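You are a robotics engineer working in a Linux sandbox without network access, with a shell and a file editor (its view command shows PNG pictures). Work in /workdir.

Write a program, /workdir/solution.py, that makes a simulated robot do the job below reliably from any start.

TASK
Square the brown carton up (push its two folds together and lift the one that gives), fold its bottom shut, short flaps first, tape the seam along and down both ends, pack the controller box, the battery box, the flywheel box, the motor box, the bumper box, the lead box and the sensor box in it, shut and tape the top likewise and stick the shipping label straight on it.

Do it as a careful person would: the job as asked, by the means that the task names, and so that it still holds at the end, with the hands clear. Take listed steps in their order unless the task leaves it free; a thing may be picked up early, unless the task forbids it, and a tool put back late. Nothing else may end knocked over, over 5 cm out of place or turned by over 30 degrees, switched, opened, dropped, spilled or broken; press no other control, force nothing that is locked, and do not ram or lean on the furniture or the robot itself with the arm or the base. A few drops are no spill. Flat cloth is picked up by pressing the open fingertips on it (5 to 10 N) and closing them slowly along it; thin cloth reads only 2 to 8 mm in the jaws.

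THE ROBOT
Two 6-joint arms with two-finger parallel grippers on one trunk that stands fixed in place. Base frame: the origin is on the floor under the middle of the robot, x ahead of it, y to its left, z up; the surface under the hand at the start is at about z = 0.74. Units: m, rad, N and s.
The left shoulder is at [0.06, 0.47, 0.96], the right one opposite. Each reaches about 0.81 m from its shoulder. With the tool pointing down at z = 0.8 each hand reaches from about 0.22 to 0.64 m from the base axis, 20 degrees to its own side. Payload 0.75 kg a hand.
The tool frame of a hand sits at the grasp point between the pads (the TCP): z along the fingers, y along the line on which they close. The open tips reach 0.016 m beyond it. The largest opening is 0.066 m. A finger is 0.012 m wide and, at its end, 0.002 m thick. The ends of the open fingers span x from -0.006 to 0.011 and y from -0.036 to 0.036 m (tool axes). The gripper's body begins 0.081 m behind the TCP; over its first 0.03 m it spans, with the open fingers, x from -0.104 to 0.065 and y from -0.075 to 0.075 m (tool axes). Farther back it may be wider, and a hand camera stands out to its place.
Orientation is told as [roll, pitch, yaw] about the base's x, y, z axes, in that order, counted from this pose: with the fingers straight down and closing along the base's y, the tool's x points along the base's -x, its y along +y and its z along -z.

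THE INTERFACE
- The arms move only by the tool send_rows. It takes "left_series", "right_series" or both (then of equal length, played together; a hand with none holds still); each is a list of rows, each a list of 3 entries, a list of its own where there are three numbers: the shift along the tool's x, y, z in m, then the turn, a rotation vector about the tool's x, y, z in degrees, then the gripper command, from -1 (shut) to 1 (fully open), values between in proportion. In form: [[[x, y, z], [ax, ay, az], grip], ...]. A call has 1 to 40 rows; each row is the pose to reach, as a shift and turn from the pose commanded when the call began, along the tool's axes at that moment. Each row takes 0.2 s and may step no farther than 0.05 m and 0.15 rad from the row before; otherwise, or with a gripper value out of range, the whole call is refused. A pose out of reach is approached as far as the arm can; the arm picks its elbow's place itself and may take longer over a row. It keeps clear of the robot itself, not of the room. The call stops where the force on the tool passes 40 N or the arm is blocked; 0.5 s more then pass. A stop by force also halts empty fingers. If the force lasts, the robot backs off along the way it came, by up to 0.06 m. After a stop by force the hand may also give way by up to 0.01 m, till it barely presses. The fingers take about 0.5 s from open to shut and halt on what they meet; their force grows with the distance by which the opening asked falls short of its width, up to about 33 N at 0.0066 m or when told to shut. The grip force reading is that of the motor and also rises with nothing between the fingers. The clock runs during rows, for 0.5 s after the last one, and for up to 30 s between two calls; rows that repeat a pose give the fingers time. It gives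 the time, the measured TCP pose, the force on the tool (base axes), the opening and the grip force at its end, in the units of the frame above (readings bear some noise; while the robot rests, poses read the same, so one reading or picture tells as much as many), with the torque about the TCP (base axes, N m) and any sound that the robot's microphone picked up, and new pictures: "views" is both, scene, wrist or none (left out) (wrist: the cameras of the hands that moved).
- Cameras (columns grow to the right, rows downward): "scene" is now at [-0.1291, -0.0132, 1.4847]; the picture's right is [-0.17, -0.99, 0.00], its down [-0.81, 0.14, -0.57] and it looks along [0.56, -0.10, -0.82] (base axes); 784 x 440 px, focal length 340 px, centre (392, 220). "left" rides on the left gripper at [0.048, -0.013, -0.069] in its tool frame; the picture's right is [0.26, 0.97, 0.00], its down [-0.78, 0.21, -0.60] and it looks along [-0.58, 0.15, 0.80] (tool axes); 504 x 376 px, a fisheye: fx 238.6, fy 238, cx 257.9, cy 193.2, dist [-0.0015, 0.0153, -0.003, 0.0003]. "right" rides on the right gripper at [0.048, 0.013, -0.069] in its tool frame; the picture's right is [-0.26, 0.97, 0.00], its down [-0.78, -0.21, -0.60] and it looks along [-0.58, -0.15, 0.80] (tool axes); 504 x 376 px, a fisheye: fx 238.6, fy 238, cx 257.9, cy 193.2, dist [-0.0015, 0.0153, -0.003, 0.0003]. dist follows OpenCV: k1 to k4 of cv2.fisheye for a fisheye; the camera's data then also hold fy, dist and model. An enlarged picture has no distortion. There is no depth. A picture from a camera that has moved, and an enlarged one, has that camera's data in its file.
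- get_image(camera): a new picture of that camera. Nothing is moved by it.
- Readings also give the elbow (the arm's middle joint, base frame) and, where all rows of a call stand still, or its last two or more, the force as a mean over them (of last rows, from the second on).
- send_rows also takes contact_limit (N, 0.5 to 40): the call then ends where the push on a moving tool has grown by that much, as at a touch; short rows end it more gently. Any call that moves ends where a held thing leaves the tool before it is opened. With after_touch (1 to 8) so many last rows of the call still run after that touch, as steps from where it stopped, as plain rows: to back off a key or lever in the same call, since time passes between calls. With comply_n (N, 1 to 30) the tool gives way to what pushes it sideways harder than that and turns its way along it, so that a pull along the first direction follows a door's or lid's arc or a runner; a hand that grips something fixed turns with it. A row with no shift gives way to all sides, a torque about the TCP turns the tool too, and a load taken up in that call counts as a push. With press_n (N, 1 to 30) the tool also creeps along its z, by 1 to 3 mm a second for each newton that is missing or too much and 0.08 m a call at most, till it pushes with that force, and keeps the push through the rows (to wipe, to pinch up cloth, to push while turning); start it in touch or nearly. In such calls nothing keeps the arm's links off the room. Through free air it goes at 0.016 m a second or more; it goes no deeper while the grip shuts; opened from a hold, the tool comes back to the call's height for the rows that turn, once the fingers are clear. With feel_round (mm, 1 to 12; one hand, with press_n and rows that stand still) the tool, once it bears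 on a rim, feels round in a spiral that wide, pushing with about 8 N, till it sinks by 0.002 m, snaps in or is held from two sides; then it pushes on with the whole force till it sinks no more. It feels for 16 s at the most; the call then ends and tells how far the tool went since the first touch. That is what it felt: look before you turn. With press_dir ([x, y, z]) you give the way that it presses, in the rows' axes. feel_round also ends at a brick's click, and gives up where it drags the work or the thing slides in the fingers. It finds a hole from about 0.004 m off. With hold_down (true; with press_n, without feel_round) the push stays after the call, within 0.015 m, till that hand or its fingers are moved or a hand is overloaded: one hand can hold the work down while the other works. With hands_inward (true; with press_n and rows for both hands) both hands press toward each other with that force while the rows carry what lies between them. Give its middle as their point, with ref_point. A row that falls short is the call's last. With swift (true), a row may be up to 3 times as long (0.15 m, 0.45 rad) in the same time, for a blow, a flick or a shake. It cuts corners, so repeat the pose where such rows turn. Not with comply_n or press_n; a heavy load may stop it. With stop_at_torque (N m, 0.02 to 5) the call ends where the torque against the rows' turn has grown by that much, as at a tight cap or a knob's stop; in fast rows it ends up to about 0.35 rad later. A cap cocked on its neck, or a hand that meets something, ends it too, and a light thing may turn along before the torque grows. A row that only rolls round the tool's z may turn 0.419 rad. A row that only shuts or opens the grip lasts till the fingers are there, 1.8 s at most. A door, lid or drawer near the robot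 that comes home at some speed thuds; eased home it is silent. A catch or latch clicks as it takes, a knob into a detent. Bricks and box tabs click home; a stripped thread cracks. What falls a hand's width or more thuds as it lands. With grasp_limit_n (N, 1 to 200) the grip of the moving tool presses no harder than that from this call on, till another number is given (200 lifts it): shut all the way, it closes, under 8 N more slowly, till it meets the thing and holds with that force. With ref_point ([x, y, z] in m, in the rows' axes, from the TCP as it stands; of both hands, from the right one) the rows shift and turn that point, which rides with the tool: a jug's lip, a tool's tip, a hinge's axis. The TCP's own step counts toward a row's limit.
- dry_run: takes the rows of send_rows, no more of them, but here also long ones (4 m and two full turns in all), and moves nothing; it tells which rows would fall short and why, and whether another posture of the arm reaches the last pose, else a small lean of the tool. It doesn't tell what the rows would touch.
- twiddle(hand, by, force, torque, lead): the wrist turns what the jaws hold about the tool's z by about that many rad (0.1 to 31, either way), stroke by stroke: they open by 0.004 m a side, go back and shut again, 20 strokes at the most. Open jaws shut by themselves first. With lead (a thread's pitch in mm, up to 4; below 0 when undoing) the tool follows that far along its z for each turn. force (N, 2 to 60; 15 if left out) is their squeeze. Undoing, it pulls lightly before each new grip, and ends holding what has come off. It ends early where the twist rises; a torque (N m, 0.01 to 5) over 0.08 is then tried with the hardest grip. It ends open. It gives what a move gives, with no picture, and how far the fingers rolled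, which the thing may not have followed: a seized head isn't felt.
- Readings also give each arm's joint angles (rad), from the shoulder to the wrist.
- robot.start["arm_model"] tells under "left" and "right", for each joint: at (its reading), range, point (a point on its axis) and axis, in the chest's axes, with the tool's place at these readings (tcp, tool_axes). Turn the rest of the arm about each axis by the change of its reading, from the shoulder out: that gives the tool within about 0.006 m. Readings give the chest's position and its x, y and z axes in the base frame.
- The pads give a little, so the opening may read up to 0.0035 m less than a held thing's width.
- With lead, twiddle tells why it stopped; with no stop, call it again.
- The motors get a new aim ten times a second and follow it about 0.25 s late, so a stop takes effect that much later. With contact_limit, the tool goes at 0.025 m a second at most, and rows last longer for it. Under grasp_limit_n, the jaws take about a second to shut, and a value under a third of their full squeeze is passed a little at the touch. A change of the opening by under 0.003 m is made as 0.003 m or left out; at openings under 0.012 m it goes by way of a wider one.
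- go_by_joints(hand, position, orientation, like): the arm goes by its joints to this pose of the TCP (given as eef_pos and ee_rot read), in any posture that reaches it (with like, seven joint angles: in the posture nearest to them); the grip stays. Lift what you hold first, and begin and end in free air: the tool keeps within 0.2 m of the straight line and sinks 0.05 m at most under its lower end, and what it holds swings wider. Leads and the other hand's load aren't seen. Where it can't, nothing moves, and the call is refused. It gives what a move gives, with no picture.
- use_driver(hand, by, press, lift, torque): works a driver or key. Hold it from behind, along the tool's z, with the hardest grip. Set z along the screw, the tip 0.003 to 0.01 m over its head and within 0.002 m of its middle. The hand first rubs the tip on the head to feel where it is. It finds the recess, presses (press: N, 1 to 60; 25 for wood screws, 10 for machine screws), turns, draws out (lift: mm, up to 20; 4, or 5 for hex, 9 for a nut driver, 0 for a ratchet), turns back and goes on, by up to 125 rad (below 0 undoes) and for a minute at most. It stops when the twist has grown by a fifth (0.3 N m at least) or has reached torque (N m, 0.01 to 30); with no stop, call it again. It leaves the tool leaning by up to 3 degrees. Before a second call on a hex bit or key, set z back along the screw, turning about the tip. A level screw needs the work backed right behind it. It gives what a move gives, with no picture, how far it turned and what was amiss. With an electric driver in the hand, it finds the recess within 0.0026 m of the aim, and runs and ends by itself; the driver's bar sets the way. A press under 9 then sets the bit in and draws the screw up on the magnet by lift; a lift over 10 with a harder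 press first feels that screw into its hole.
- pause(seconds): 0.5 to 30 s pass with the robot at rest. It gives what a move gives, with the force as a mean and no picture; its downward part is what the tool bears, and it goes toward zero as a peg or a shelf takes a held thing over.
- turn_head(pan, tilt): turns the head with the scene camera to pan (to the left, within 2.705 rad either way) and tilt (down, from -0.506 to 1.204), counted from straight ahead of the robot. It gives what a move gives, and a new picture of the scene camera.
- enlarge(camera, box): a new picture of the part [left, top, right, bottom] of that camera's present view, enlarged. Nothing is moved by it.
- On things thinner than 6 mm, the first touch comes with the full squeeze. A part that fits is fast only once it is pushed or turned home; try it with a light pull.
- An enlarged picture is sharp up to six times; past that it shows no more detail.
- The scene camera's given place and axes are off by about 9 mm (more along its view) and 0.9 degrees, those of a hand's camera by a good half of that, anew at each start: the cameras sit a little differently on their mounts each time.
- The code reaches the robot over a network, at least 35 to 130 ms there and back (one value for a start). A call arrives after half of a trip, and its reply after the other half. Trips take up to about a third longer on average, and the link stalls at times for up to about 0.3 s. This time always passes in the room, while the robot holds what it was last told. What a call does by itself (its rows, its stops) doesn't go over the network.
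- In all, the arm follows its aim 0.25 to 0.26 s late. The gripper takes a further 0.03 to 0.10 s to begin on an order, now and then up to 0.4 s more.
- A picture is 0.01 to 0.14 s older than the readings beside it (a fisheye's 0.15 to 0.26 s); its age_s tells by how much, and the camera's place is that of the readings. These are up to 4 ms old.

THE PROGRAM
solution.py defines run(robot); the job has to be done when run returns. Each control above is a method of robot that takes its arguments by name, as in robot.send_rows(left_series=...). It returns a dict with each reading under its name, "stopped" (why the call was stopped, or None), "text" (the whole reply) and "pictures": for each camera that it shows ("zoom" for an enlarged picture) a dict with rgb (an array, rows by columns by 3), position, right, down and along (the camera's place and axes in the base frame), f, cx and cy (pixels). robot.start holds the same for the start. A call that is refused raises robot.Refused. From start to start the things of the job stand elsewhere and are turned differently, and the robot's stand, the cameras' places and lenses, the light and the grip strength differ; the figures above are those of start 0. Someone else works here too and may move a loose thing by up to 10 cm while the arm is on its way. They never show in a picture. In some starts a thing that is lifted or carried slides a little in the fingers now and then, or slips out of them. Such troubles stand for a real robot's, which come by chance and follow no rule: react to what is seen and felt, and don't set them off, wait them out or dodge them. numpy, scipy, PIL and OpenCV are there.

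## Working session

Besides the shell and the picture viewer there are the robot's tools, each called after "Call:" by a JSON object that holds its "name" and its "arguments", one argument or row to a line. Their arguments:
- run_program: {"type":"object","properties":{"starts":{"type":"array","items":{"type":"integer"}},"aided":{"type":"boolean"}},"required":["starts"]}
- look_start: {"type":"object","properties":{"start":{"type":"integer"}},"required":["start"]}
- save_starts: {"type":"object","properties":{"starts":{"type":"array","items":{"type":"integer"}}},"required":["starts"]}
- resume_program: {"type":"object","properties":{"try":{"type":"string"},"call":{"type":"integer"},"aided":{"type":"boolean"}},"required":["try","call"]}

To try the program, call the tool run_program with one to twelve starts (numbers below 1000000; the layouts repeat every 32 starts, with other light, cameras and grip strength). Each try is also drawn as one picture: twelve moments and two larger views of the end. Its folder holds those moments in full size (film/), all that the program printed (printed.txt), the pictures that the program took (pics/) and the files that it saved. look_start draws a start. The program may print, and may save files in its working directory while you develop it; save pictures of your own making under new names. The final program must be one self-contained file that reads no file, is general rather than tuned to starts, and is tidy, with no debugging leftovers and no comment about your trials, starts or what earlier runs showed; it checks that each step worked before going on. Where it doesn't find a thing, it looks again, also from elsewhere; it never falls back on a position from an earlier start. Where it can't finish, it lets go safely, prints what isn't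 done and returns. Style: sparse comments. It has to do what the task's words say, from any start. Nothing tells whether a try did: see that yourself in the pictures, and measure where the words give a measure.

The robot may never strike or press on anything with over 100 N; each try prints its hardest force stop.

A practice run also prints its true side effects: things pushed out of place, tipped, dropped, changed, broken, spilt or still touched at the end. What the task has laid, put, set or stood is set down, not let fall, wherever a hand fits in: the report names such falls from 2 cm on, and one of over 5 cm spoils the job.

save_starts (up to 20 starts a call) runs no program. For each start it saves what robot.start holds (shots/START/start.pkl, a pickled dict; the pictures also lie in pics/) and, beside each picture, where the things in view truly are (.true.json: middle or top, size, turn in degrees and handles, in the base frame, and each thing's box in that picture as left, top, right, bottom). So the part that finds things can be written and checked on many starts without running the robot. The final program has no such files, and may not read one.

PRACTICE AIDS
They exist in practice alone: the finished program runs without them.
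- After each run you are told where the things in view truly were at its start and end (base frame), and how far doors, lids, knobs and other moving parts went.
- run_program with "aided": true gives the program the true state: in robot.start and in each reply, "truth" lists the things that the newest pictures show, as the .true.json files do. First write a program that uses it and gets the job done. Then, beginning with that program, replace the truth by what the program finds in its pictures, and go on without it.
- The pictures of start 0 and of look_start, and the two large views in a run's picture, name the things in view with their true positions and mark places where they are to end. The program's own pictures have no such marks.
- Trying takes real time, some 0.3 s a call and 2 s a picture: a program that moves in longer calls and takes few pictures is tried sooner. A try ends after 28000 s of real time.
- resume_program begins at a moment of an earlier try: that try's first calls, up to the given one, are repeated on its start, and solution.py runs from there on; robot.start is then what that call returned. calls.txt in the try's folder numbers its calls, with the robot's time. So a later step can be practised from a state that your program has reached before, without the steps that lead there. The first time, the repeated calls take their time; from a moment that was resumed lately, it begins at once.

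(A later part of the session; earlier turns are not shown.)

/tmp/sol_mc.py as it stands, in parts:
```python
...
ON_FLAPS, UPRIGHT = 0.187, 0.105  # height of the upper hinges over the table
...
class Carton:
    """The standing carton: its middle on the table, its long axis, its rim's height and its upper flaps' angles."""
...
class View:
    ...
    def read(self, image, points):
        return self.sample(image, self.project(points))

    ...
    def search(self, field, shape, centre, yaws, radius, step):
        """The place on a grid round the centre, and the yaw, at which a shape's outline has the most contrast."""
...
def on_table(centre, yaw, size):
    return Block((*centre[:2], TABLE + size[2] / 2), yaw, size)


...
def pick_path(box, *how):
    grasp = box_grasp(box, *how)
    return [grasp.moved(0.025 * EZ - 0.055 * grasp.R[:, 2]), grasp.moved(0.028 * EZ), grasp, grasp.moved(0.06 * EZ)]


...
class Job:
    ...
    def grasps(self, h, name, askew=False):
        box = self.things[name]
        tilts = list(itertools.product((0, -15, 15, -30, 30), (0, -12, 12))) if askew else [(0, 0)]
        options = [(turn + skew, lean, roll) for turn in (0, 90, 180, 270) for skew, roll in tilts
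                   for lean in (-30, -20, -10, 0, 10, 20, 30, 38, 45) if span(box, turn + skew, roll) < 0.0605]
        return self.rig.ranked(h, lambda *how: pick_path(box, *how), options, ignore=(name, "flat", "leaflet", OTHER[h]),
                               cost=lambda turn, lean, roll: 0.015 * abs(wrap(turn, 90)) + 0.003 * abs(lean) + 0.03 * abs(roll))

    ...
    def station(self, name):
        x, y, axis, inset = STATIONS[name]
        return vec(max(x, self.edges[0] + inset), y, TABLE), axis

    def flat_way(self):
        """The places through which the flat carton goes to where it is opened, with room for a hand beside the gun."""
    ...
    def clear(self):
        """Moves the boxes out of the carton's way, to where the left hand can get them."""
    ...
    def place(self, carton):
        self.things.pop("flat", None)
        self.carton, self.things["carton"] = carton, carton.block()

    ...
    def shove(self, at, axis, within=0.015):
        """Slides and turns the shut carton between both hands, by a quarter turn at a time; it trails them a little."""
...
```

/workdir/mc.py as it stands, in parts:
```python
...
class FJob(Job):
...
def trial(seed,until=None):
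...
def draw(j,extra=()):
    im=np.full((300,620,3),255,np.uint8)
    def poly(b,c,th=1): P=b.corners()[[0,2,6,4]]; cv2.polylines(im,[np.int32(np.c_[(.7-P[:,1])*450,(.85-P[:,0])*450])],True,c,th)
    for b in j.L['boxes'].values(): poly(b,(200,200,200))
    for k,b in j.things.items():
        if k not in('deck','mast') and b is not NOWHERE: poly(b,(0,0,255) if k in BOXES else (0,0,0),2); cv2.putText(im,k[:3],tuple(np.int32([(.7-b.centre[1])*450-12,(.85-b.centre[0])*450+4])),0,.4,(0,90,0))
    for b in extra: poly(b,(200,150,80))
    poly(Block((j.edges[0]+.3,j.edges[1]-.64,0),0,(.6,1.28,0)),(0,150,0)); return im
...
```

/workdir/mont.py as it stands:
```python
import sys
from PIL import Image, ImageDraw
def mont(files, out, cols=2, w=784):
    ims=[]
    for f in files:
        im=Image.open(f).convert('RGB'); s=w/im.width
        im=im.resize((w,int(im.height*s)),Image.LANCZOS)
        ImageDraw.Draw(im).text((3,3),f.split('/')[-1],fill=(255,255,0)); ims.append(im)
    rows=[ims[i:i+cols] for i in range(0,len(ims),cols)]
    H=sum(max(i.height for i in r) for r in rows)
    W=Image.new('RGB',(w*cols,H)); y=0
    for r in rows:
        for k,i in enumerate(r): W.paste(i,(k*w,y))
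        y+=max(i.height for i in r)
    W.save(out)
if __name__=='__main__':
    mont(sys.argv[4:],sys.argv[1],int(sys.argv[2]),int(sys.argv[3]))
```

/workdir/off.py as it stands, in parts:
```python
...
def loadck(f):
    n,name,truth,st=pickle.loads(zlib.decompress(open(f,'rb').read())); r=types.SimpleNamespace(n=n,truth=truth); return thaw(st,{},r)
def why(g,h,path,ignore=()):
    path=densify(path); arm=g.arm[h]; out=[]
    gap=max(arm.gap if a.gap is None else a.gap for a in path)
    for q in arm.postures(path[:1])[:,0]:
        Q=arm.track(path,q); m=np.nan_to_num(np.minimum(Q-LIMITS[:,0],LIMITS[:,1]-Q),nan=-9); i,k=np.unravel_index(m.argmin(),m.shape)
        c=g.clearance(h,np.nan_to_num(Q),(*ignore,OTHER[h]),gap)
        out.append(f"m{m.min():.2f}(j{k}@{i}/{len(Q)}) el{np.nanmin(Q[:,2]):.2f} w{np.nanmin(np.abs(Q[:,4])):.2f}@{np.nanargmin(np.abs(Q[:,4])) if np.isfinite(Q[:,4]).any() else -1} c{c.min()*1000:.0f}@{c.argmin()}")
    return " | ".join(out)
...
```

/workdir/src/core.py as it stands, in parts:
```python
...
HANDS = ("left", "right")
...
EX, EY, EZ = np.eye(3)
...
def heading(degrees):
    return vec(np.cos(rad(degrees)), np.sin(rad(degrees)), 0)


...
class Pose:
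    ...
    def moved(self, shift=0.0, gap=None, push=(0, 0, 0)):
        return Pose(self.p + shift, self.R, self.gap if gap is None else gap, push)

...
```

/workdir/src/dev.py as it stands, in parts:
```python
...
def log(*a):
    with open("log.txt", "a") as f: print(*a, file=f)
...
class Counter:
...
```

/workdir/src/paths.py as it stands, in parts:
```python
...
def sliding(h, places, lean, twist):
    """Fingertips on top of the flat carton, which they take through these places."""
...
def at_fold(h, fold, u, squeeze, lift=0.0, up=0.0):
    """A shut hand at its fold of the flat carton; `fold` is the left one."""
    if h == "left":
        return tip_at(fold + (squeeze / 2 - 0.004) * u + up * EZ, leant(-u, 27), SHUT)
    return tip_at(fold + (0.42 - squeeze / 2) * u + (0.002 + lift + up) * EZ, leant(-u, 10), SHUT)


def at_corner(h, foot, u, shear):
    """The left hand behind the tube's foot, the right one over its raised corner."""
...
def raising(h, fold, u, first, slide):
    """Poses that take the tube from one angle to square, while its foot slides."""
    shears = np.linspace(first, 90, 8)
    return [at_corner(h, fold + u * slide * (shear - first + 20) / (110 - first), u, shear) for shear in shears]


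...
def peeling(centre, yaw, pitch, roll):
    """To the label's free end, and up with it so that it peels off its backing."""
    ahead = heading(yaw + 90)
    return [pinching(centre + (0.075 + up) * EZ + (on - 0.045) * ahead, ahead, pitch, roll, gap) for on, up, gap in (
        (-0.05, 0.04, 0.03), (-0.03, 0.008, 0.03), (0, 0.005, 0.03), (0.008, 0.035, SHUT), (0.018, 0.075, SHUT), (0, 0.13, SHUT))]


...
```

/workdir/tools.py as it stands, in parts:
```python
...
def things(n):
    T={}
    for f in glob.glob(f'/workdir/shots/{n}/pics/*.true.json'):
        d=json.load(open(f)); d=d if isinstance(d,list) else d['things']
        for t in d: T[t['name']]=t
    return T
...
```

```bash
cd /workdir && cat > a1.py <<'E'
exec(open('mc.py').read().split("if __name__")[0]); exec('def why'+open('off.py').read().split('def why')[1].split('def sview')[0])
import multiprocessing as mp
def f(s):
    j,r=trial(s,'stick_label'); j.shove(*j.station('label'),.018); j.rig.robot=None; j.eyes=None; j.rig.last={}
    return s,dict(things=j.things,L=j.L,edges=j.edges)
D=dict(mp.Pool(2).map(f,[28,73,77,81,94,96,102])); pickle.dump(D,open('/tmp/lab.pkl','wb'))
ims=[]
for s,d in D.items():
    j=FJob(d['L']); j.things.clear(); j.things.update(d['things']); j.edges=d['edges']; ims.append(draw(j)[:,250:]); c,y=d['L']['label']
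    print(s,c[:2].round(3),round(y),d['L']['gun'][0][:2].round(3),round(d['L']['gun'][1]))
    for pitch in (22,45):
        for roll in (1,-1): print('   ',pitch,roll,why(j.rig,'right',peeling(c,y,pitch,roll),('feeder','leaflet')))
ims.append(ims[0]*0); cv2.imwrite('/tmp/m.png',np.vstack([np.hstack(ims[:4]),np.hstack(ims[4:])]))
E
python3 a1.py; grep -n "def pinching" -A4 src/paths.py; sed -n '/def balls/,/^$/p' src/core.py; grep -n "^HAND_BALLS\|^BALLS\|^LIMITS" -A4 src/core.py
```

```text
28 [ 0.703 -0.373] -85 [ 0.36 -0.47] 12
    22 1 m0.06(j3@2/11) el1.79 w0.30@10 c-17@4 | m0.52(j1@4/11) el1.79 w0.30@10 c-17@4
    22 -1 m0.06(j3@2/11) el1.79 w0.30@10 c-17@4 | m0.52(j1@4/11) el1.79 w0.30@10 c-17@4
    45 1 m0.13(j5@2/11) el1.52 w0.06@2 c20@2 | m0.06(j3@10/11) el1.52 w0.06@2 c20@2
    45 -1 m0.59(j1@4/11) el1.52 w0.06@2 c20@2 | m0.06(j3@10/11) el1.52 w0.06@2 c20@2
73 [ 0.672 -0.217] -67 [ 0.346 -0.333] 1
    22 1 m-0.05(j3@2/11) el1.74 w0.27@10 c-17@4 | m0.50(j1@4/11) el1.74 w0.27@10 c-17@4
    22 -1 m-0.05(j3@2/11) el1.74 w0.27@10 c-17@4 | m0.50(j1@4/11) el1.74 w0.27@10 c-17@4
    45 1 m0.56(j1@4/11) el1.46 w0.04@2 c13@2 | m-0.06(j3@10/11) el1.46 w0.04@2 c13@2
    45 -1 m0.56(j1@4/11) el1.46 w0.04@2 c12@2 | m-0.06(j3@10/11) el1.46 w0.04@2 c12@2
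77 [ 0.739 -0.257] -124 [ 0.411 -0.44 ] 2
    22 1 m-0.13(j5@10/11) el0.56 w1.14@4 c11@2 | m-0.04(j1@4/11) el0.56 w1.14@4 c11@2
    22 -1 m-0.04(j1@4/11) el0.56 w1.14@4 c11@2 | m-0.13(j5@10/11) el0.56 w1.14@4 c11@2
    45 1 m-9.00(j1@4/11) el0.44 w1.19@2 c41@1 | m-9.00(j1@4/11) el0.44 w1.19@2 c41@1
    45 -1 m-9.00(j1@4/11) el0.44 w1.19@2 c41@1 | m-9.00(j1@4/11) el0.44 w1.19@2 c41@1
81 [ 0.731 -0.348] -79 [ 0.341 -0.493] 17
    22 1 m-0.06(j3@2/11) el1.64 w0.23@10 c-16@3 | m0.46(j1@4/11) el1.64 w0.23@10 c-16@3
    22 -1 m-0.06(j3@2/11) el1.64 w0.23@10 c-16@3 | m0.46(j1@4/11) el1.64 w0.23@10 c-16@3
    45 1 m0.51(j1@4/11) el1.34 w0.09@2 c32@3 | m-0.07(j3@10/11) el1.34 w0.09@2 c32@3
    45 -1 m0.51(j1@4/11) el1.34 w0.09@2 c32@3 | m-0.07(j3@10/11) el1.34 w0.09@2 c32@3
94 [ 0.674 -0.275] -74 [ 0.339 -0.426] 11
    22 1 m-0.01(j3@2/11) el1.82 w0.31@10 c-17@4 | m0.53(j1@4/11) el1.82 w0.31@10 c-17@4
    22 -1 m-0.01(j3@2/11) el1.82 w0.31@10 c-17@4 | m0.53(j1@4/11) el1.82 w0.31@10 c-17@4
    45 1 m-0.10(j5@2/11) el1.55 w0.03@2 c21@2 | m-0.01(j3@10/11) el1.55 w0.03@2 c21@2
    45 -1 m0.61(j1@4/11) el1.55 w0.03@2 c20@2 | m-0.10(j5@2/11) el1.55 w0.03@2 c20@2
96 [ 0.714 -0.377] -78 [ 0.358 -0.415] -11
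    22 1 m0.10(j3@2/11) el1.74 w0.29@10 c-17@4 | m0.50(j1@4/11) el1.74 w0.29@10 c-17@4
    22 -1 m0.10(j3@2/11) el1.74 w0.29@10 c-17@4 | m0.50(j1@4/11) el1.74 w0.29@10 c-17@4
    45 1 m0.57(j1@4/11) el1.46 w0.09@2 c17@2 | m0.09(j3@10/11) el1.46 w0.09@2 c17@2
    45 -1 m0.34(j5@2/11) el1.46 w0.09@2 c18@2 | m0.09(j3@10/11) el1.46 w0.09@2 c18@2
102 [ 0.73  -0.211] -125 [ 0.405 -0.386] -6
    22 1 m-9.00(j1@0/11) elnan wnan@-1 c308@0 | m-9.00(j1@0/11) elnan wnan@-1 c308@0
    22 -1 m-9.00(j1@0/11) elnan wnan@-1 c308@0 | m-9.00(j1@0/11) elnan wnan@-1 c308@0
    45 1 m-9.00(j1@0/11) elnan wnan@-1 c312@0 | m-9.00(j1@0/11) elnan wnan@-1 c312@0
    45 -1 m-9.00(j1@0/11) elnan wnan@-1 c312@0 | m-9.00(j1@0/11) elnan wnan@-1 c312@0
222:def pinching(point, ahead, pitch, roll, gap=SHUT):
223-    """The right hand with one finger over the other, its tips at a point."""
224-    return tip_at(point, frame(leaning(-ahead, 90 - pitch), y=roll * EZ), gap)
225-
226-
    def balls(self, Q, gap=None):
        p, R, elbow, wrist = fk(self.name, Q + self.offset)
        hand = np.vstack([hand_balls(self.gap if gap is None else gap), self.load])
        links = [elbow + (wrist - elbow) * t for t in (0.85, 0.65, 0.45, 0.25, 0.0)]
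        centres = np.concatenate([p[:, None] + hand[:, :3] @ R.swapaxes(1, 2), np.stack(links, 1)], 1)
        return centres + self.base, np.r_[hand[:, 3], [0.04] * 5]

22:LIMITS = np.array([[-3.054, 3.054], [-1.815, 1.2217], [0.035, 3.106],
23-                   [-3.054, 3.054], [-1.832, 2.199], [-3.054, 3.054]])
24-COMPLIANCE = np.array([0.005, 0.0055, 0.004, 0.008, 0.005, 0.03])
25-REST = np.array([-0.3, -0.36, 1.9, 0.0, 1.4, 0.0])
26-CORNERS = np.array(list(itertools.product((-1.0, 1.0), repeat=3)))<string>:7: RuntimeWarning: All-NaN slice encountered
```

View /tmp/m.png

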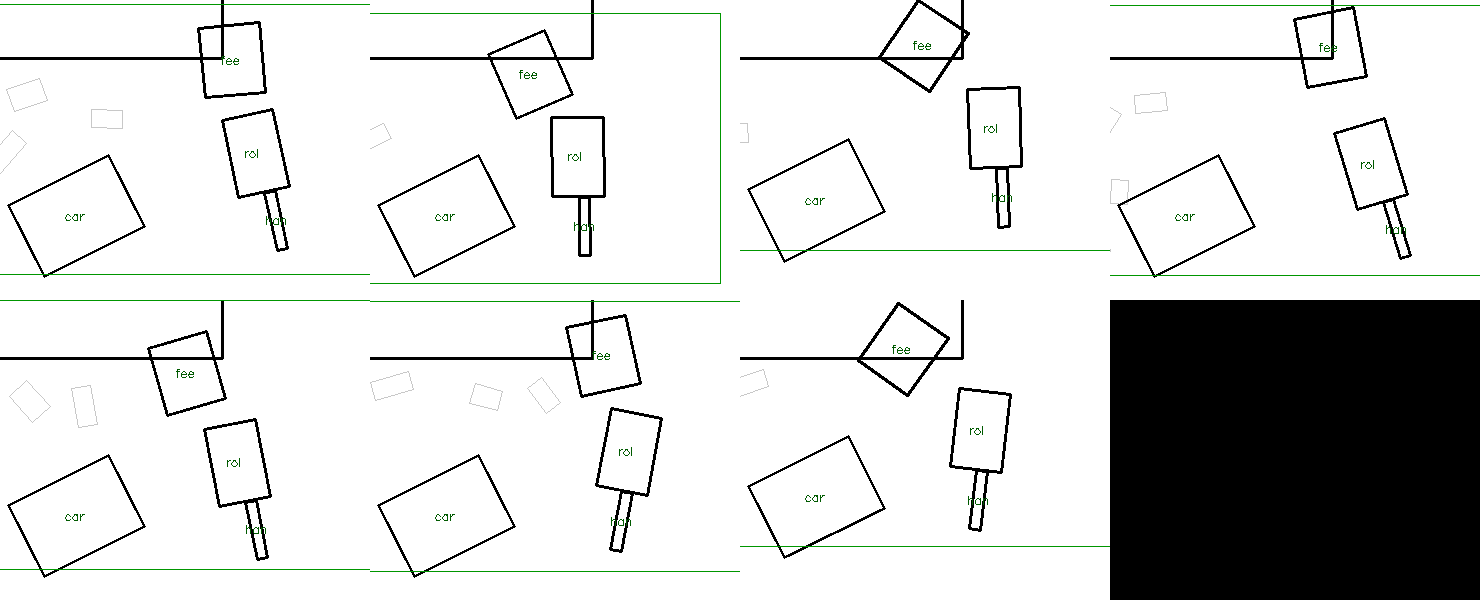

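```bash
cd /workdir && cat > mo.py <<'E'
exec(open('/workdir/mc.py').read().split("if __name__")[0]); exec('def why'+open('/workdir/off.py').read().split('def why')[1].split('def sview')[0])
import warnings; warnings.simplefilter('ignore')
def tile(ims,c):
    ims=ims+[ims[0]*0]*(-len(ims)%c); cv2.imwrite('/tmp/m.png',np.vstack([np.hstack(ims[i:i+c]) for i in range(0,len(ims),c)]))
E
cat > a2.py <<'E'
exec(open('mo.py').read())
ims=[]
j,r=trial(31); g=j.rig; centre,yaw,shear=j.tube; u=heading(yaw); fold=centre-.12*u; print(centre,yaw)
for slide in (0,.09,.18,.24):
  for h in HANDS:
    start=at_fold(h,fold,u,-.022); bend=[at_corner(h,fold+slide*u,u,a) for a in range(100,141,10) if h=='right']
    print(slide,h,why(g,h,[start.moved(.05*EZ),start.moved(.004*EZ)]+raising(h,fold,u,30,slide)+bend,('flat','table')))
ims.append(draw(j))
for s in (83,66):
    j,r=trial(s); way=j.flat_way(); print(s,[(c[:2].round(3),round(y)) for c,y in way]); ims.append(draw(j,[on_table(*p,(.41,.273,0)) for p in way]))
    for h in HANDS:
        for how in ((0,0),(20,0),(20,180)): print('  ',h,how,why(j.rig,h,sliding(h,way,*how),('flat',)))
tile(ims,2)
E
python3 a2.py; sed -n 1,18p src/paths.py; grep -h "^peel" runs/*/log.txt | sort | uniq -c; sed -n '/^def hand_balls/,/^$/p' src/core.py
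```

```text
[0.39796646 0.10494822 0.74      ] -92
0 left m0.46(j5@10/11) el2.00 w0.59@3 c58@10 | m0.54(j1@10/11) el2.00 w0.59@3 c58@10
0 right m-9.00(j1@11/18) el0.59 w0.94@2 c28@2 | m-9.00(j1@11/18) el0.59 w0.94@2 c28@2
0.09 left m0.50(j1@11/12) el1.93 w0.58@4 c71@2 | m0.50(j1@11/12) el1.93 w0.58@4 c71@2
0.09 right m-9.00(j1@14/18) el0.43 w0.94@2 c28@2 | m-9.00(j1@14/18) el0.43 w0.94@2 c28@2
0.18 left m0.43(j1@12/13) el1.74 w0.57@6 c71@2 | m0.43(j1@12/13) el1.74 w0.57@6 c71@2
0.18 right m-9.00(j1@17/18) el0.49 w0.94@2 c26@4 | m-9.00(j1@17/18) el0.49 w0.94@2 c26@4
0.24 left m0.35(j1@12/13) el1.55 w0.57@6 c71@2 | m0.35(j1@12/13) el1.55 w0.57@6 c71@2
0.24 right m0.31(j1@17/18) el0.95 w0.94@2 c17@4 | m-0.01(j4@17/18) el0.95 w0.94@2 c17@4
83 [(array([ 0.48 , -0.155]), -95), (array([ 0.48, -0.11]), -95), (array([ 0.395, -0.11 ]), -92), (array([ 0.395, -0.11 ]), -92)]
   left (0, 0) m-9.00(j1@0/14) elnan wnan@-1 c303@9 | m-9.00(j1@0/14) elnan wnan@-1 c303@9
   left (20, 0) m-9.00(j1@0/14) elnan wnan@-1 c306@9 | m-9.00(j1@0/14) elnan wnan@-1 c306@9
   left (20, 180) m-9.00(j1@0/14) elnan wnan@-1 c306@9 | m-9.00(j1@0/14) elnan wnan@-1 c306@9
   right (0, 0) m0.53(j1@5/13) el1.53 w0.75@8 c29@3 | m-0.09(j3@0/13) el1.53 w0.75@8 c29@3
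   right (20, 0) m0.59(j1@5/13) el1.72 w0.54@8 c28@8 | m0.35(j3@0/13) el1.72 w0.54@8 c28@8
   right (20, 180) m0.59(j1@5/13) el1.72 w0.54@8 c19@3 | m0.35(j3@0/13) el1.72 w0.54@8 c19@3
66 [(array([ 0.442, -0.105]), -112), (array([ 0.442, -0.105]), -112), (array([ 0.395, -0.105]), -92), (array([ 0.395, -0.11 ]), -92)]
   left (0, 0) m-9.00(j1@0/12) elnan wnan@-1 c303@8 | m-9.00(j1@0/12) elnan wnan@-1 c303@8
   left (20, 0) m-9.00(j1@0/13) elnan wnan@-1 c306@9 | m-9.00(j1@0/13) elnan wnan@-1 c306@9
   left (20, 180) m-9.00(j1@0/13) elnan wnan@-1 c306@9 | m-9.00(j1@0/13) elnan wnan@-1 c306@9
   right (0, 0) m0.66(j1@3/12) el1.77 w0.75@8 c29@3 | m-0.09(j3@0/12) el1.77 w0.75@8 c29@3
   right (20, 0) m0.74(j1@7/12) el2.02 w0.38@3 c28@5 | m0.30(j3@0/12) el2.02 w0.38@3 c28@5
   right (20, 180) m0.74(j1@7/12) el2.02 w0.38@3 c29@5 | m0.30(j3@0/12) el2.02 w0.38@3 c29@5


# ------------------------------------------------------------------ where the hands go on the carton

def leant(toward, degrees, twist=0):
    """Tool axes with the wrist and the tool's x leaning toward a level direction."""
    return frame(leaning(toward, degrees), x=toward) @ rot_z(rad(twist))


def sliding(h, places, lean, twist):
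    """Fingertips on top of the flat carton, which they take through these places."""
    def pose(centre, yaw, up=0.0, force=0.0):
        outward = SIDE[h] * heading(yaw)
        return tip_at(centre + 0.12 * outward + (0.014 + up) * EZ, leant(outward, lean, twist), 0.04, -force * EZ)

    return [pose(*places[0], 0.07), pose(*places[0], 0.01), *(pose(*place, 0, 9) for place in places), pose(*places[-1]), pose(*places[-1], 0.05)]


      1 peel #677 t=1441 r tip[ 0.653 -0.332  0.848] e[ 0. -1. -2.] r[ 0.  0. -0.] F[-1. -0. -2.] w0.0
      1 peel #679 t=1443 r tip[ 0.662 -0.33   0.889] e[-0.  0. -1.] r[-0.  0.  0.] F[-0.  0. -1.] w0.0
      1 peel #681 t=1446 r tip[ 0.644 -0.331  0.942] e[-0.  0. -3.] r[ 0.  1. -0.] F[ 3.  0. -2.] w0.0
      5 peel (15, -1)
     15 peel (15, 1)
      1 peel (22, -1)
      5 peel (22, 1)
      1 peel (30, -1)
      1 peel (38, -1)
      4 peel (38, 1)
      1 peel {'centre': [0.671, -0.331, 0.916], 'size': [0.076, 0.114, 0.0], 'yaw': -89.0, 'tilt': 37, 'foot_top_z': [0.884, 0.948]}
      1 peel {'centre': [0.687, -0.332, 0.835], 'size': [0.076, 0.114, 0.0], 'yaw': -89.0, 'tilt': 21, 'foot_top_z': [0.815, 0.854]}
      1 peel {'centre': [0.69, -0.331, 0.863], 'size': [0.076, 0.114, 0.0], 'yaw': -89.0, 'tilt': 37, 'foot_top_z': [0.832, 0.895]}
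def hand_balls(gap):
    """Balls (x, y, z, radius) in the tool frame that cover the hand."""
    fingers = [(0.002, s * (gap / 2 + y), z, r) for y, z, r in
               ((-0.001, 0.009, 0.007), (0.001, -0.008, 0.011), (0.003, -0.028, 0.017), (0.006, -0.052, 0.023)) for s in (-1, 1)]
    rail = [(0, y, -0.09, 0.025) for y in np.linspace(-0.056, 0.056, 5)]
    cameras = [(-0.087, 0, -0.108, 0.034), (-0.05, 0, -0.11, 0.028), (0.055, 0, -0.079, 0.013)]
    return np.array(fingers + rail + cameras + [(0, 0, z, 0.036) for z in (-0.13, -0.165, -0.2)])
```

View /tmp/m.png

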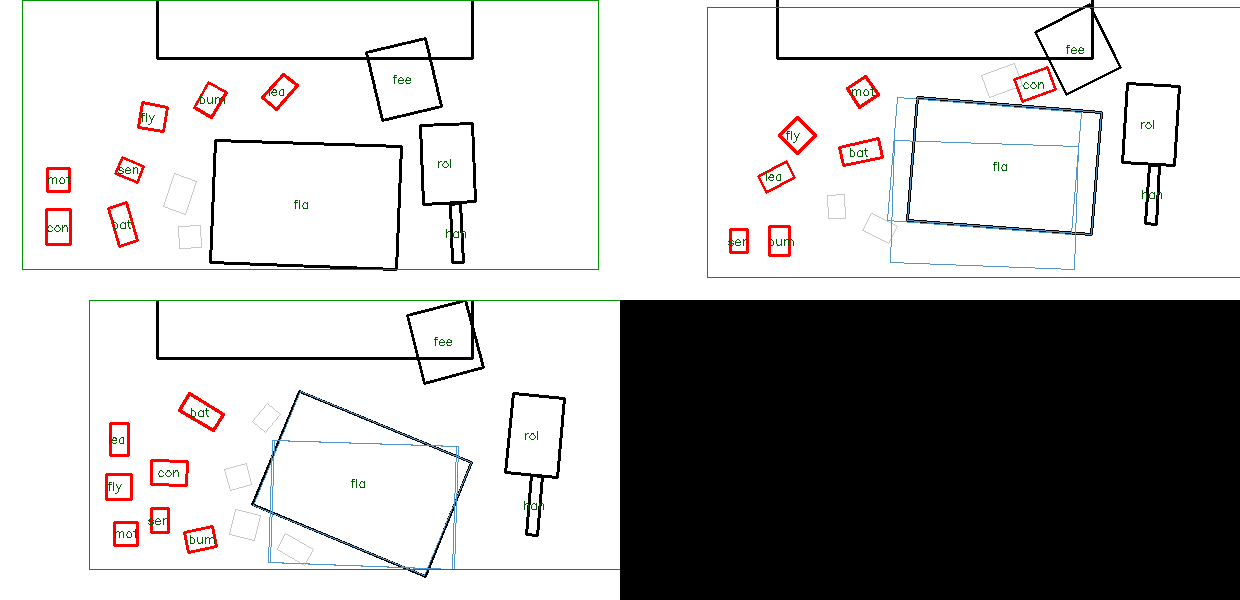

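```bash
cd /workdir && cat > a3.py <<'E'
exec(open('off.py').read())
for ck in ('clear','turn_upright'):
    j=loadck(f'runs/123_start29/{ck}.ck'); g=j.rig; b=j.things['flywheel']; print(ck,b.centre.round(3),round(b.yaw),g.arm['left'].base.round(3),g.arm['left'].offset.round(3))
    if j.carton: j.place(Carton(*j.station('pack'),UPRIGHT))
    print([h for h,q in j.grasps('left','flywheel')],[h for h,q in j.grasps('right','flywheel')],[h for h,q in j.grasps('left','flywheel',True)][:5])
for how in ((180,30,0),(180,38,0),(90,30,0),(90,38,0)): print(how,why(g,'left',pick_path(b,*how),('flywheel','leaflet')))
print({k:(v.centre[:2].round(3),round(v.yaw),v.size.round(2)) for k,v in j.things.items() if k in('carton','bumper')})
E
python3 a3.py; grep -n "flywheel" runs/123_start29/log.txt | cut -c1-140 | tail -8;  grep -n "flywheel" runs/123_start26/log.txt | cut -c1-140 | tail -12; grep -c . runs/122_start26/calls.txt; ls runs/122_start26/pics/*left.png | sort -t/ -k4 -n | tail -22 | xargs -n1 basename | tr '\n' ' '; python3 mont.py /tmp/m.png 4 380 $(ls runs/122_start26/pics/*.png | sort -t/ -k4 -n | tail -8)
```

```text
clear [0.58  0.138 0.768] 94 [0.004 0.    0.002] [-0.016 -0.001  0.     0.025  0.055 -0.045]
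[(90, 30, 0), (90, 20, 0), (270, -30, 0), (270, -20, 0), (90, 38, 0), (90, 45, 0), (0, 20, 0), (0, 30, 0), (180, -30, 0), (180, -20, 0), (90, 10, 0), (270, -10, 0), (0, 38, 0), (0, 45, 0), (0, 10, 0), (180, -10, 0)] [] [(90, 30, 0), (90, 20, 0), (270, -30, 0), (270, -20, 0), (90, 38, 0)]
turn_upright [ 0.739 -0.178  0.768] 165 [0.004 0.    0.001] [-0.016 -0.001  0.     0.025  0.055 -0.045]
[] [] []
(180, 30, 0) m-9.00(j1@0/7) elnan wnan@-1 c313@2 | m-9.00(j1@0/7) elnan wnan@-1 c313@2
(180, 38, 0) m-9.00(j1@0/7) elnan wnan@-1 c313@2 | m-9.00(j1@0/7) elnan wnan@-1 c313@2
(90, 30, 0) m-9.00(j1@0/7) elnan wnan@-1 c305@0 | m-9.00(j1@0/7) elnan wnan@-1 c305@0
(90, 38, 0) m-9.00(j1@0/7) elnan wnan@-1 c304@0 | m-9.00(j1@0/7) elnan wnan@-1 c304@0
{'bumper': (array([0.631, 0.333]), 57, array([0.06, 0.04, 0.03])), 'carton': (array([0.37, 0.  ]), 122, array([0.25, 0.18, 0.19]))}
22:   see flywheel far [  80. -385.    0.] yaw -29 share 0.31
169:   see flywheel far [ 137. -315.   18.] yaw -25 share 0.65
212:pack flywheel []
213:FAIL #528 pack:2410>pack_box:2401>restage:2420 Failed('the flywheel box is out of reach')
215:pack flywheel []
216:FAIL #533 pack:2410>pack_box:2401>restage:2420 Failed('the flywheel box is out of reach')
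218:pack flywheel []
219:FAIL #538 pack:2410>pack_box:2401>restage:2420 Failed('the flywheel box is out of reach')
19:shift flywheel right (90, 38, 0) [0.37  0.    0.761] 150
20:   see flywheel near [12.  1.  0.] yaw -1 share 0.96
21:   grasp flywheel right (90, 38, 0) finger-truth y -5 box [11.  2.  0.] lag [-0.  1.  1.] w -1.0
23:   see flywheel put [12. -5. -1.] yaw -1 share 1.00
24:shift flywheel left (0, 10, 0) [0.411 0.42  0.75 ] 0
25:   see flywheel near [10.  0. -1.] yaw -2 share 0.94
26:   grasp flywheel left (0, 10, 0) finger-truth y 5 box [10.  0. -1.] lag [-2.  1. -0.] w -1.0
28:   see flywheel put [8. 1. 0.] yaw -2 share 1.00
225:pack flywheel (180, 8, 0, 0.0)
226:   see flywheel near [9. 1. 0.] yaw -1 share 0.77
227:   grasp flywheel left (180, 8, 0, 0.0) finger-truth y 1 box [ 9. -1.  0.] lag [-0. -2.  1.] w -1.0
232:   see flywheel put [7. 2. 2.] yaw -1 share -0.00
777
689_left.png 695_left.png 702_left.png 708_left.png 714_left.png 720_left.png 731_left.png 737_left.png 744_left.png 750_left.png 756_left.png 762_left.png 768_left.png 774_left.png 786_left.png 792_left.png 798_left.png 804_left.png 810_left.png 816_left.png 823_left.png 829_left.png <string>:12: RuntimeWarning: All-NaN slice encountered
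```

View /tmp/m.png

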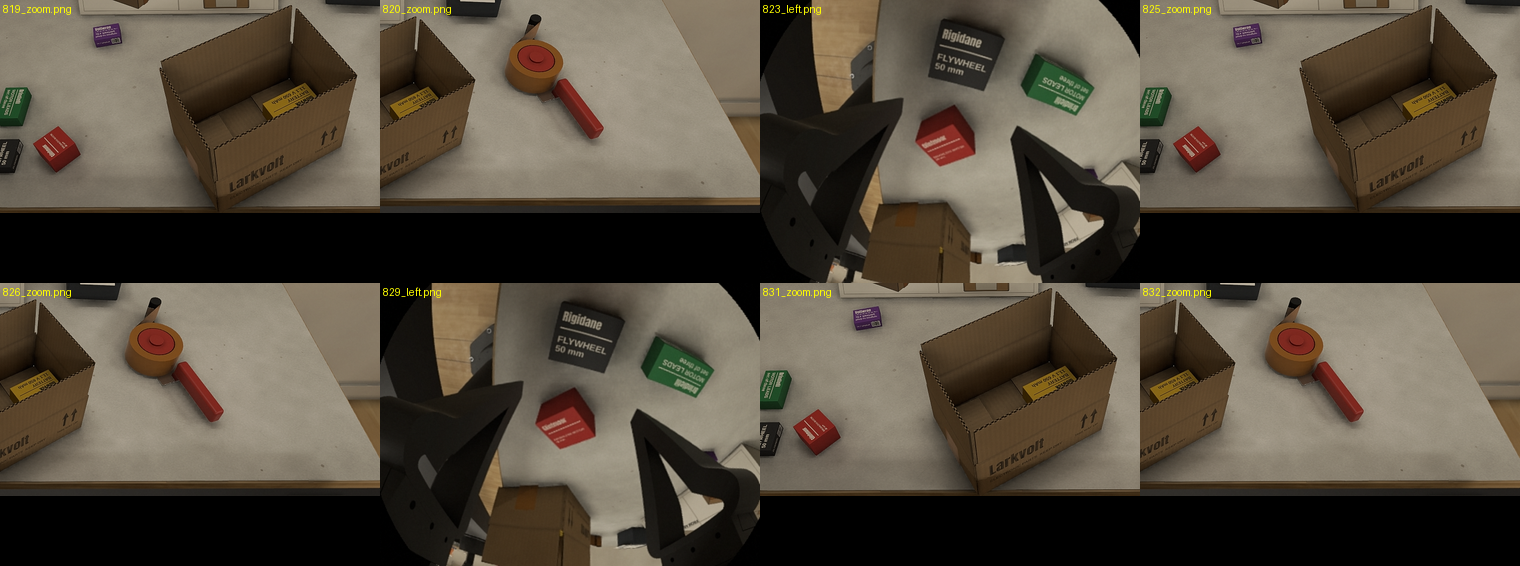

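```bash
cd /workdir && sed -n '/^class View/,/def find_card/p' src/see.py | grep -v '#D$'; sed -n '/def find_box/,/^    def /p' src/see.py;  sed -n '/^class Eyes/,/def viewpoints/p' src/see.py | grep -v '#D$'
```

```text
class View:
    """A picture, where its camera truly was, and its colours relative to the table's."""

    def __init__(self, picture, position=None, axes=None, white=None, brink=None):
        self.picture, self.brink = picture, brink
        self.position = picture["position"] if position is None else position
        self.axes = camera_axes(picture) if axes is None else axes
        self.rgb = cv2.GaussianBlur(picture["rgb"].astype(np.float32), (0, 0), 0.8) + 4
        self.white = self.table_colour() if white is None else white
        tint = self.rgb / self.white
        top = tint.max(-1)
        self.hue = -np.diff(tint, axis=-1) / top[..., None]
        pale = top[(norm(self.hue) < 0.06) & (top > 0.45)]
        self.light = top / (np.percentile(pale, 70) if pale.size > 0.05 * top.size else 1)

    def project(self, points):
        pic, d = self.picture, (points - self.position) @ self.axes
        if pic.get("model") == "fisheye":
            r = norm(d[..., :2]) + 1e-12
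            t = np.arctan2(r, d[..., 2])
            scale = t * np.polyval([*pic["dist"][::-1], 1], t * t) / r
        else:
            scale = 1 / np.maximum(d[..., 2], 1e-3)
        return d[..., :2] * scale[..., None] * (pic["f"], pic.get("fy", pic["f"])) + (pic["cx"], pic["cy"])

    def point(self, pixel, z):
        """Where the ray of a pixel comes to the height z."""
        pic = self.picture
        d = (pixel - vec(pic["cx"], pic["cy"])) / pic["f"] + 1e-9
        ray = self.axes @ vec(*d, norm(d) / np.tan(norm(d)) if pic.get("model") == "fisheye" else 1)
        return self.position + ray * (z - self.position[2]) / ray[2]

    def scale(self, point):
        return self.picture["f"] / norm(point - self.position)

    @staticmethod
    def sample(image, pixels, outside=np.nan):
        return map_coordinates(image, [pixels[..., 1] - 0.5, pixels[..., 0] - 0.5], order=1, cval=outside)

    def read(self, image, points):
        return self.sample(image, self.project(points))

    def table_colour(self):
        points = cuboid(np.linspace(0.3, 0.68, 30), np.linspace(-0.6, 0.4, 60), (TABLE,))
        colours = np.stack([self.read(self.rgb[..., k], points) for k in range(3)], -1)
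        colours = colours[np.isfinite(colours[:, 0])]
        return np.median(colours[colours.min(1) > np.percentile(colours.min(1), 75)], 0)

    def likeness(self, hue):
        """How much each pixel has of a hue, from 0 to 1; None stands for black."""
        if hue is None:
            return np.clip((0.68 - self.light) / 0.3, 0, 1) * np.clip((0.2 - norm(self.hue)) / 0.06, 0, 1)
        hue = np.array(hue, np.float32)
        share = self.hue @ hue / (hue @ hue)
        off = norm(self.hue - share[..., None] * hue) / (0.035 + 0.075 * norm(hue))
        fits = np.clip(2 - off, 0, 1) * np.clip((1.7 - share) / 0.25, 0, 1) * np.clip((self.light - 0.14) / 0.06, 0, 1)
        return np.clip(share, 0, 1) * fits

    def box_field(self, name):
        """The likeness to a box's colour. Card passes for a pale orange, which is left out."""
        field = self.likeness(BOXES[name][1])
        return cv2.dilate(np.clip((field - 0.62) / 0.22, 0, 1), np.ones((3, 3), np.uint8)) if name == "bumper" else field

    def card(self):
        """The likeness to card; NaN where something dark stands before it, and on the table's brown edge."""
        dark = (self.light < 0.3) & (norm(self.hue) < 0.15)
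        dark = cv2.morphologyEx(dark.astype(np.uint8), cv2.MORPH_OPEN, np.ones((9, 9), np.uint8))
        if self.brink is not None:
            (a, b, c), pic = self.brink @ camera_axes(self.picture), self.picture
            rows, columns = np.indices(dark.shape)
            dark[a * (columns - pic["cx"]) + b * (rows - pic["cy"]) + c * pic["f"] < 0] = 1
        return np.where(cv2.dilate(dark, np.ones((5, 5), np.uint8)), np.float32("nan"), self.likeness(CARD))

    def outline(self, pieces, spacing=0.005):
        """Points on the silhouette of convex pieces, and its direction at each."""
        axes = frame(np.vstack(pieces).mean(0) - self.position, x=EY)

        def flat(points):
            d = (points - self.position) @ axes
            return d[..., :2] / d[..., 2:]

        rings = [v[cv2.convexHull(flat(v).astype(np.float32) * 1000, returnPoints=False)[:, 0]] for v in pieces]
        found = []
        for ring in rings:
            for a, b in zip(ring, np.roll(ring, -1, 0)):
                n = int(round(norm(b - a) / spacing))
                found += [np.r_[a + (b - a) * (k + 0.5) / n, unit(b - a)] for k in range(n)]
        points, along = np.hsplit(np.array(found), 2)
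        beside = flat(points) + 0.002 * unit(flat(points + 0.001 * along) - flat(points))[:, ::-1] * (1, -1)
        keep = np.ones(len(points), bool)
        for ring in rings:
            a = flat(ring)
            outward = (np.roll(a, -1, 0) - a)[:, ::-1] * (1, -1)
            keep &= ((beside[:, None] - a) * outward).sum(-1).max(1) > 0
        return points[keep], along[keep]

    def normals(self, points, along):
        pixels = self.project(points)
        return pixels, unit(self.project(points + 0.001 * along) - pixels)[:, ::-1] * (1, -1)

    def edges(self, field, points, along, reach):
        """The steps in a field near outline points: which have one, their normals, and the pixels of the steps."""
        pixels, normal = self.normals(points, along)
        offsets = np.arange(-np.ceil(reach) - 4, np.ceil(reach) + 4.1, 0.5)
        profile = self.sample(field, pixels[:, None] + normal[:, None] * offsets[:, None])
        total = np.cumsum(np.nan_to_num(profile), 1)
        step = (2 * total[:, 6:-6] - total[:, :-12] - total[:, 12:]) / 6
        step[np.isnan(profile[:, :-12] + profile[:, 12:])] = 0
        offsets = offsets[6:-6] + 0.25
        best = np.argmax((step * (1 - 0.25 * np.abs(offsets) / offsets.max()))[:, 1:-1], 1) + 1
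        a, b, c = (step[np.arange(len(step)), best + k] for k in (-1, 0, 1))
        at = offsets[best] + 0.25 * np.clip((a - c) / np.minimum(a - 2 * b + c, -1e-6), -2, 2)
        return (b > 0.33) & (b >= a - 0.01) & (b >= c - 0.01), normal, pixels + normal * at[:, None]

    def search(self, field, shape, centre, yaws, radius, step):
        """The place on a grid round the centre, and the yaw, at which a shape's outline has the most contrast."""
        grid = np.arange(-radius, radius + step / 2, step)
        shifts, width = cuboid(grid, grid, (0,)), max(2.0, 0.8 * step * self.scale(centre))
        total, known = (cv2.GaussianBlur(k.astype(np.float32), (0, 0), width / 2) for k in (np.nan_to_num(field), np.isfinite(field)))
        field, best = np.where(known > 0.3, total / np.maximum(known, 0.3), np.nan), (-9.0,)
        for yaw in yaws:
            points, along = self.outline(placed(shape, centre, yaw), max(0.006, 1.2 * step))
            normal, pixels = self.normals(points, along)[1] * width, self.project(points + shifts[:, None])
            score = np.nan_to_num(self.sample(field, pixels - normal) - self.sample(field, pixels + normal)).mean(1)
            best = max(best, (score.max(), centre + shifts[score.argmax()], yaw), key=lambda b: b[0])
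        return best[1:]

    def fit(self, field, shape, centre, yaw, reaches=(0.008, 0.004, 0.003)):
        """Slides a shape onto the edges of a field; gives its place, its yaw and the share of its outline found."""
        scale, share = self.scale(centre), 0.0
        for reach in reaches:
            points, along = self.outline(placed(shape, centre, yaw), 0.003)
            good, normal, target = self.edges(field, points, along, reach * scale)
            if good.sum() < 12:
                return centre, yaw, 0.0

            def misfit(x):
                moved = centre + vec(x[0], x[1], 0) + (points[good] - centre) @ rot_z(x[2]).T
                return np.r_[((self.project(moved) - target[good]) * normal[good]).sum(1) / scale / reach, x * (3, 3, 0.3)]

            result = least_squares(misfit, np.zeros(3), loss="cauchy", f_scale=0.3, x_scale=(1, 1, 10))
            if norm(result.x[:2]) > 0.005 + 2 * reach:
                return centre, yaw, 0.0
            centre, yaw = centre + vec(*result.x[:2], 0), yaw + np.degrees(result.x[2])
            visible = max(np.isfinite(self.read(field, points)).sum(), 0.6 * len(points))
            share = np.clip(2 - 2 * np.abs(result.fun[:-3]), 0, 1).sum() / visible
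        return centre, yaw, share

    def blobs(self, field, area, z):
        """Middles of the patches of a field that are about as large as an area, the largest first."""
        size = 1 + 2 * int(0.005 * self.scale(vec(0.45, 0, TABLE)))
        mask = cv2.morphologyEx((field > 0.6).astype(np.uint8), cv2.MORPH_CLOSE, np.ones((size, size), np.uint8))
        stats, middles = cv2.connectedComponentsWithStats(mask)[2:]
        found = [(n, self.point(middle + 0.5, z)) for n, middle in zip(stats[1:, 4], middles[1:]) if n > 15]
        found = [(n / self.scale(p) ** 2 / area, p) for n, p in found if 0.2 < p[0] < 0.85 and -0.8 < p[1] < 0.75]
        return [p for n, p in sorted(found, key=lambda f: -f[0]) if 0.12 < n < 8]

    def find_box(self, name, near=None, floor=TABLE):
        """The box as a Block, on whichever face it lies, and how well it fits."""
        size, field, best = BOXES[name][0], self.box_field(name), (None, 0.0)
        spots = self.blobs(field, size[0] * size[1], floor + 0.015)[:6] if near is None else [near]
        for order in ((0, 1, 2), (0, 2, 1), (1, 2, 0)):
            x, y, z = (size[k] for k in order)
            shape = [CORNERS * (x, y, z) / 2]
            for spot in spots:
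                spot = vec(*spot[:2], floor + z / 2)
                centre, yaw, share = self.fit(field, shape, *self.search(field, shape, spot, range(0, 180, 12), 0.024, 0.004))
                inside = np.nan_to_num(self.read(field, centre + CORNERS * (x, y, z) / 4 @ rot_z(rad(yaw)).T)).mean()
                if inside > 0.4 and share > best[1] + 0.1 * (best[0] is not None and best[0].size[2] != z):
                    best = Block(centre, yaw, (x, y, z)), share
            if best[1] > 0.8:
                break
        return best

    def has_swung(self, name, hand, corners):
        """Whether the box in a hand has clearly swung round the pads; its corners are those it had in the tool frame."""
        field = cv2.morphologyEx(self.box_field(name), cv2.MORPH_CLOSE, np.ones((9, 9), np.uint8)) - 0.4
        rim = np.linspace(corners[:, None], corners, 5).reshape(-1, 3)

        def cover(angle, slid):
            pixels = self.project(hand.p + ((rim - PAD) @ rot_y(rad(angle)).T + PAD + slid * EZ) @ hand.R.T)
            return field[cv2.fillConvexPoly(np.zeros(field.shape, np.uint8), cv2.convexHull(np.int32(pixels)), 1) > 0]

        angles = np.arange(-72, 73, 8)
        scores = np.array([max(cover(angle, slid).sum() for slid in (-0.004, 0.002, 0.008)) for angle in angles]) / cover(0, 0).size
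        return scores.max() > scores[np.abs(angles) < 20].max() + 0.025

    def find_flat(self, centre=None, yaw=None, radius=0.024):
        field = self.card()
        if centre is None:
            centre, yaw = self.search(field, FLAT, vec(0.42, -0.1, TABLE), range(-138, -41, 6), 0.3, 0.02)
        guess = self.search(field, FLAT, centre, yaw + np.arange(-9, 10, 3), radius, radius / 5)
        return self.fit(field, FLAT, *guess, reaches=(0.012, 0.006, 0.003))

    def find_card(self, build, options, centre, yaw):
    def find_box(self, name, near=None, floor=TABLE):
        """The box as a Block, on whichever face it lies, and how well it fits."""
        size, field, best = BOXES[name][0], self.box_field(name), (None, 0.0)
        spots = self.blobs(field, size[0] * size[1], floor + 0.015)[:6] if near is None else [near]
        for order in ((0, 1, 2), (0, 2, 1), (1, 2, 0)):
            x, y, z = (size[k] for k in order)
            shape = [CORNERS * (x, y, z) / 2]
            for spot in spots:
                spot = vec(*spot[:2], floor + z / 2)
                centre, yaw, share = self.fit(field, shape, *self.search(field, shape, spot, range(0, 180, 12), 0.024, 0.004))
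                inside = np.nan_to_num(self.read(field, centre + CORNERS * (x, y, z) / 4 @ rot_z(rad(yaw)).T)).mean()
                if inside > 0.4 and share > best[1] + 0.1 * (best[0] is not None and best[0].size[2] != z):
                    best = Block(centre, yaw, (x, y, z)), share
            if best[1] > 0.8:
                break
        return best

    def has_swung(self, name, hand, corners):
class Eyes:
    """Takes pictures with the calibrated cameras."""

    def __init__(self, rig):
        self.rig = rig
        self.error = np.zeros(6)
        self.whole = rig.robot.turn_head(pan=0.0, tilt=0.9)["pictures"]["scene"]
        view = View(self.whole)
        self.white = {"scene": view.white}
        self.brink = np.cross(*view.find_table()[0] - view.position)

    @staticmethod
    def scene_camera(picture, error):
        return picture["position"] + error[:3], expm(error[3:]) @ camera_axes(picture)

    def hand_camera(self, h, q, offset, base, mount):
        (p, R), (place, axes) = fk(h, q + offset)[:2], self.rig.arm[h].eye
        return p + base + R @ (place + mount[:3]), R @ expm(mount[3:]) @ axes

    def scene(self, points=None):
        """A new picture of the scene camera, enlarged on these points."""
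        if points is None:
            picture = self.rig.robot.get_image(camera="scene")["pictures"]["scene"]
        else:
            pixels = View(self.whole, *self.scene_camera(self.whole, self.error), self.white["scene"]).project(points)
            size = vec(*self.whole["rgb"].shape[1::-1])
            half = size * np.clip((np.ptp(pixels, axis=0) / size).max(), 1 / 5, 1) / 2
            middle = np.clip((pixels.min(0) + pixels.max(0)) / 2, half, size - half)
            box = [int(k) for k in (*(middle - half), *(middle + half))]
            picture = self.rig.robot.enlarge(camera="scene", box=box)["pictures"]["zoom"]
        return View(picture, *self.scene_camera(picture, self.error), self.white["scene"], self.brink)

    def hand(self, h):
        rig, arm = self.rig, self.rig.arm[h]
        rig.play({h: [(arm.want, arm.gap, arm.push)]}, views="wrist")
        camera = self.hand_camera(h, rig.joints(h), arm.offset, arm.base, arm.mount)
        return View(rig.last["pictures"][h], *camera, self.white.get(h))

    def postures(self, h, target, direction, spread, distances):
        """Easy postures in free air from which a hand's camera looks at the target in about that direction."""
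        rig, (place, axes), poses = self.rig, self.rig.arm[h].eye, []
        for *off, roll, far in rig.random.uniform((-1, -1, -1, 0, distances[0]), (1, 1, 1, 2 * np.pi, distances[1]), (1500, 5)):
            look = unit(direction + np.multiply(off, spread))
            R = frame(look, x=EX + 0.01 * EZ) @ rot_z(roll) @ rot_x(-0.25) @ axes.T
            poses.append(Pose(target - far * look - R @ place, R))
        Q = rig.arm[h].postures(poses).reshape(-1, 6)
        Q = Q[(margin(Q) > 0.2) & (np.abs(Q[:, 4]) > 0.3) & (Q[:, 2] > 0.7) & (np.abs(Q[:, 3]) < 2.3)]
        Q = Q[rig.clearance(h, Q) > 0.04] if len(Q) else Q
        if not len(Q):
            raise Failed(f"the {h} hand finds no place to look from")
        return Q

    def peer(self, h, target, direction, spread=0.3, distances=(0.16, 0.3)):
        Q = self.postures(h, target, direction, spread, distances)
        self.rig.travel(h, Q[np.argmin(norm(Q - REST))])
        return self.hand(h)

    def viewpoints(self, h, target, count):
```

```bash
cd /workdir && grep -n "def cmp_box" -A9 src/dev.py | cut -c1-220; grep -H "see .* far\|see .* near" runs/11[0-9]*/log.txt runs/12*/log.txt | python3 -c "
import sys,re,collections
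bad=[];n=collections.Counter()
for l in sys.stdin:
    m=re.search(r'runs/(\S+)/log.txt: +see (\w+) (\w+) \[(.*)\] yaw (\S+) share (\S+)',l)
    if not m: continue
    e=[float(x) for x in m[4].split()]; s=float(m[6]); n[m[3]]+=1
    wrong=max(abs(e[0]),abs(e[1]))>20 or abs(e[2])>5 or abs(float(m[5]))>12
    if wrong and s>.5 or (not wrong and s<.65): print('WRONG' if wrong else 'weak',m[1],m[2],m[3],e,m[5],s)
print(n)" | sort | cut -c1-100 | tail -50; ls runs/123_start29/pics | sort -n | grep png | sed -n 18,30p | tr '\n' ' '
```

```text
38:def cmp_box(g, name, box, share, tag):
39-    t = g.robot.truth.get(name + " box")
40-    if box is None or t is None: log("   see", name, "none" if box is None else box.centre, round(share, 2), tag)
41-    elif tag is not False or share < 0.7: log("   see", name, {True: "near", False: "far"}.get(tag, tag), ((box.centre - t["centre"]) * 1000).round(), f"yaw {wrap(box.yaw - t['yaw'], 90):.0f} share {share:.2f}")
42-def cmp_grasp(g, h, name, box, how):
43-    t = g.robot.truth.get(name + " box"); a = g.pose(h)
44-    if t: log("   grasp", name, h, how, "finger-truth y", round((a.p - t["centre"]) @ a.R[:, 1] * 1000), "box", ((box.centre - t["centre"]) * 1000).round(), "lag", (g.lag(h) * 1000).round(), "w", round((g.width(h) - a
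45-def cmp_held(j):
46-    h, name, home, how = j.held; t = j.rig.robot.truth.get(name + " box"); p = j.rig.pose(h); g = box_grasp(home, 0, *how)
47-    if t: log("   held shift", (((np.array(t["centre"]) - p.p) @ p.R - (home.centre - g.p) @ g.R) * 1000).round(), "tilt", t.get("tilt"))
Counter({'near': 334, 'far': 21})
WRONG 123_start29 flywheel far [-22.0, 1.0, 18.0] -6 0.7
WRONG 123_start29 flywheel far [137.0, -315.0, 18.0] -25 0.65
weak 114_start9 lead far [-3.0, 3.0, 0.0] 3 0.56
weak 114_start9 lead far [-4.0, 3.0, 0.0] 4 0.63
weak 117_start0 flywheel near [3.0, 1.0, 0.0] 0 0.51
weak 117_start2 bumper far [3.0, 0.0, 0.0] 1 0.5
weak 117_start2 flywheel near [1.0, 3.0, 0.0] 1 0.63
weak 117_start35 flywheel near [1.0, 3.0, 0.0] 1 0.61
weak 119_start39 lead far [5.0, -2.0, 0.0] -2 0.59
weak 119_start41 flywheel near [-3.0, 5.0, 0.0] 0 0.64
weak 119_start42 flywheel near [-4.0, 1.0, 0.0] -1 0.56
weak 119_start44 flywheel near [-3.0, -2.0, 0.0] -0 0.54
055_right.png 061_right.png 064_right.png 068_right.png 071_right.png 076_zoom.png 078_scene.png 079_zoom.png 080_zoom.png 081_zoom.png 082_zoom.png 083_zoom.png 087_right.png 
```

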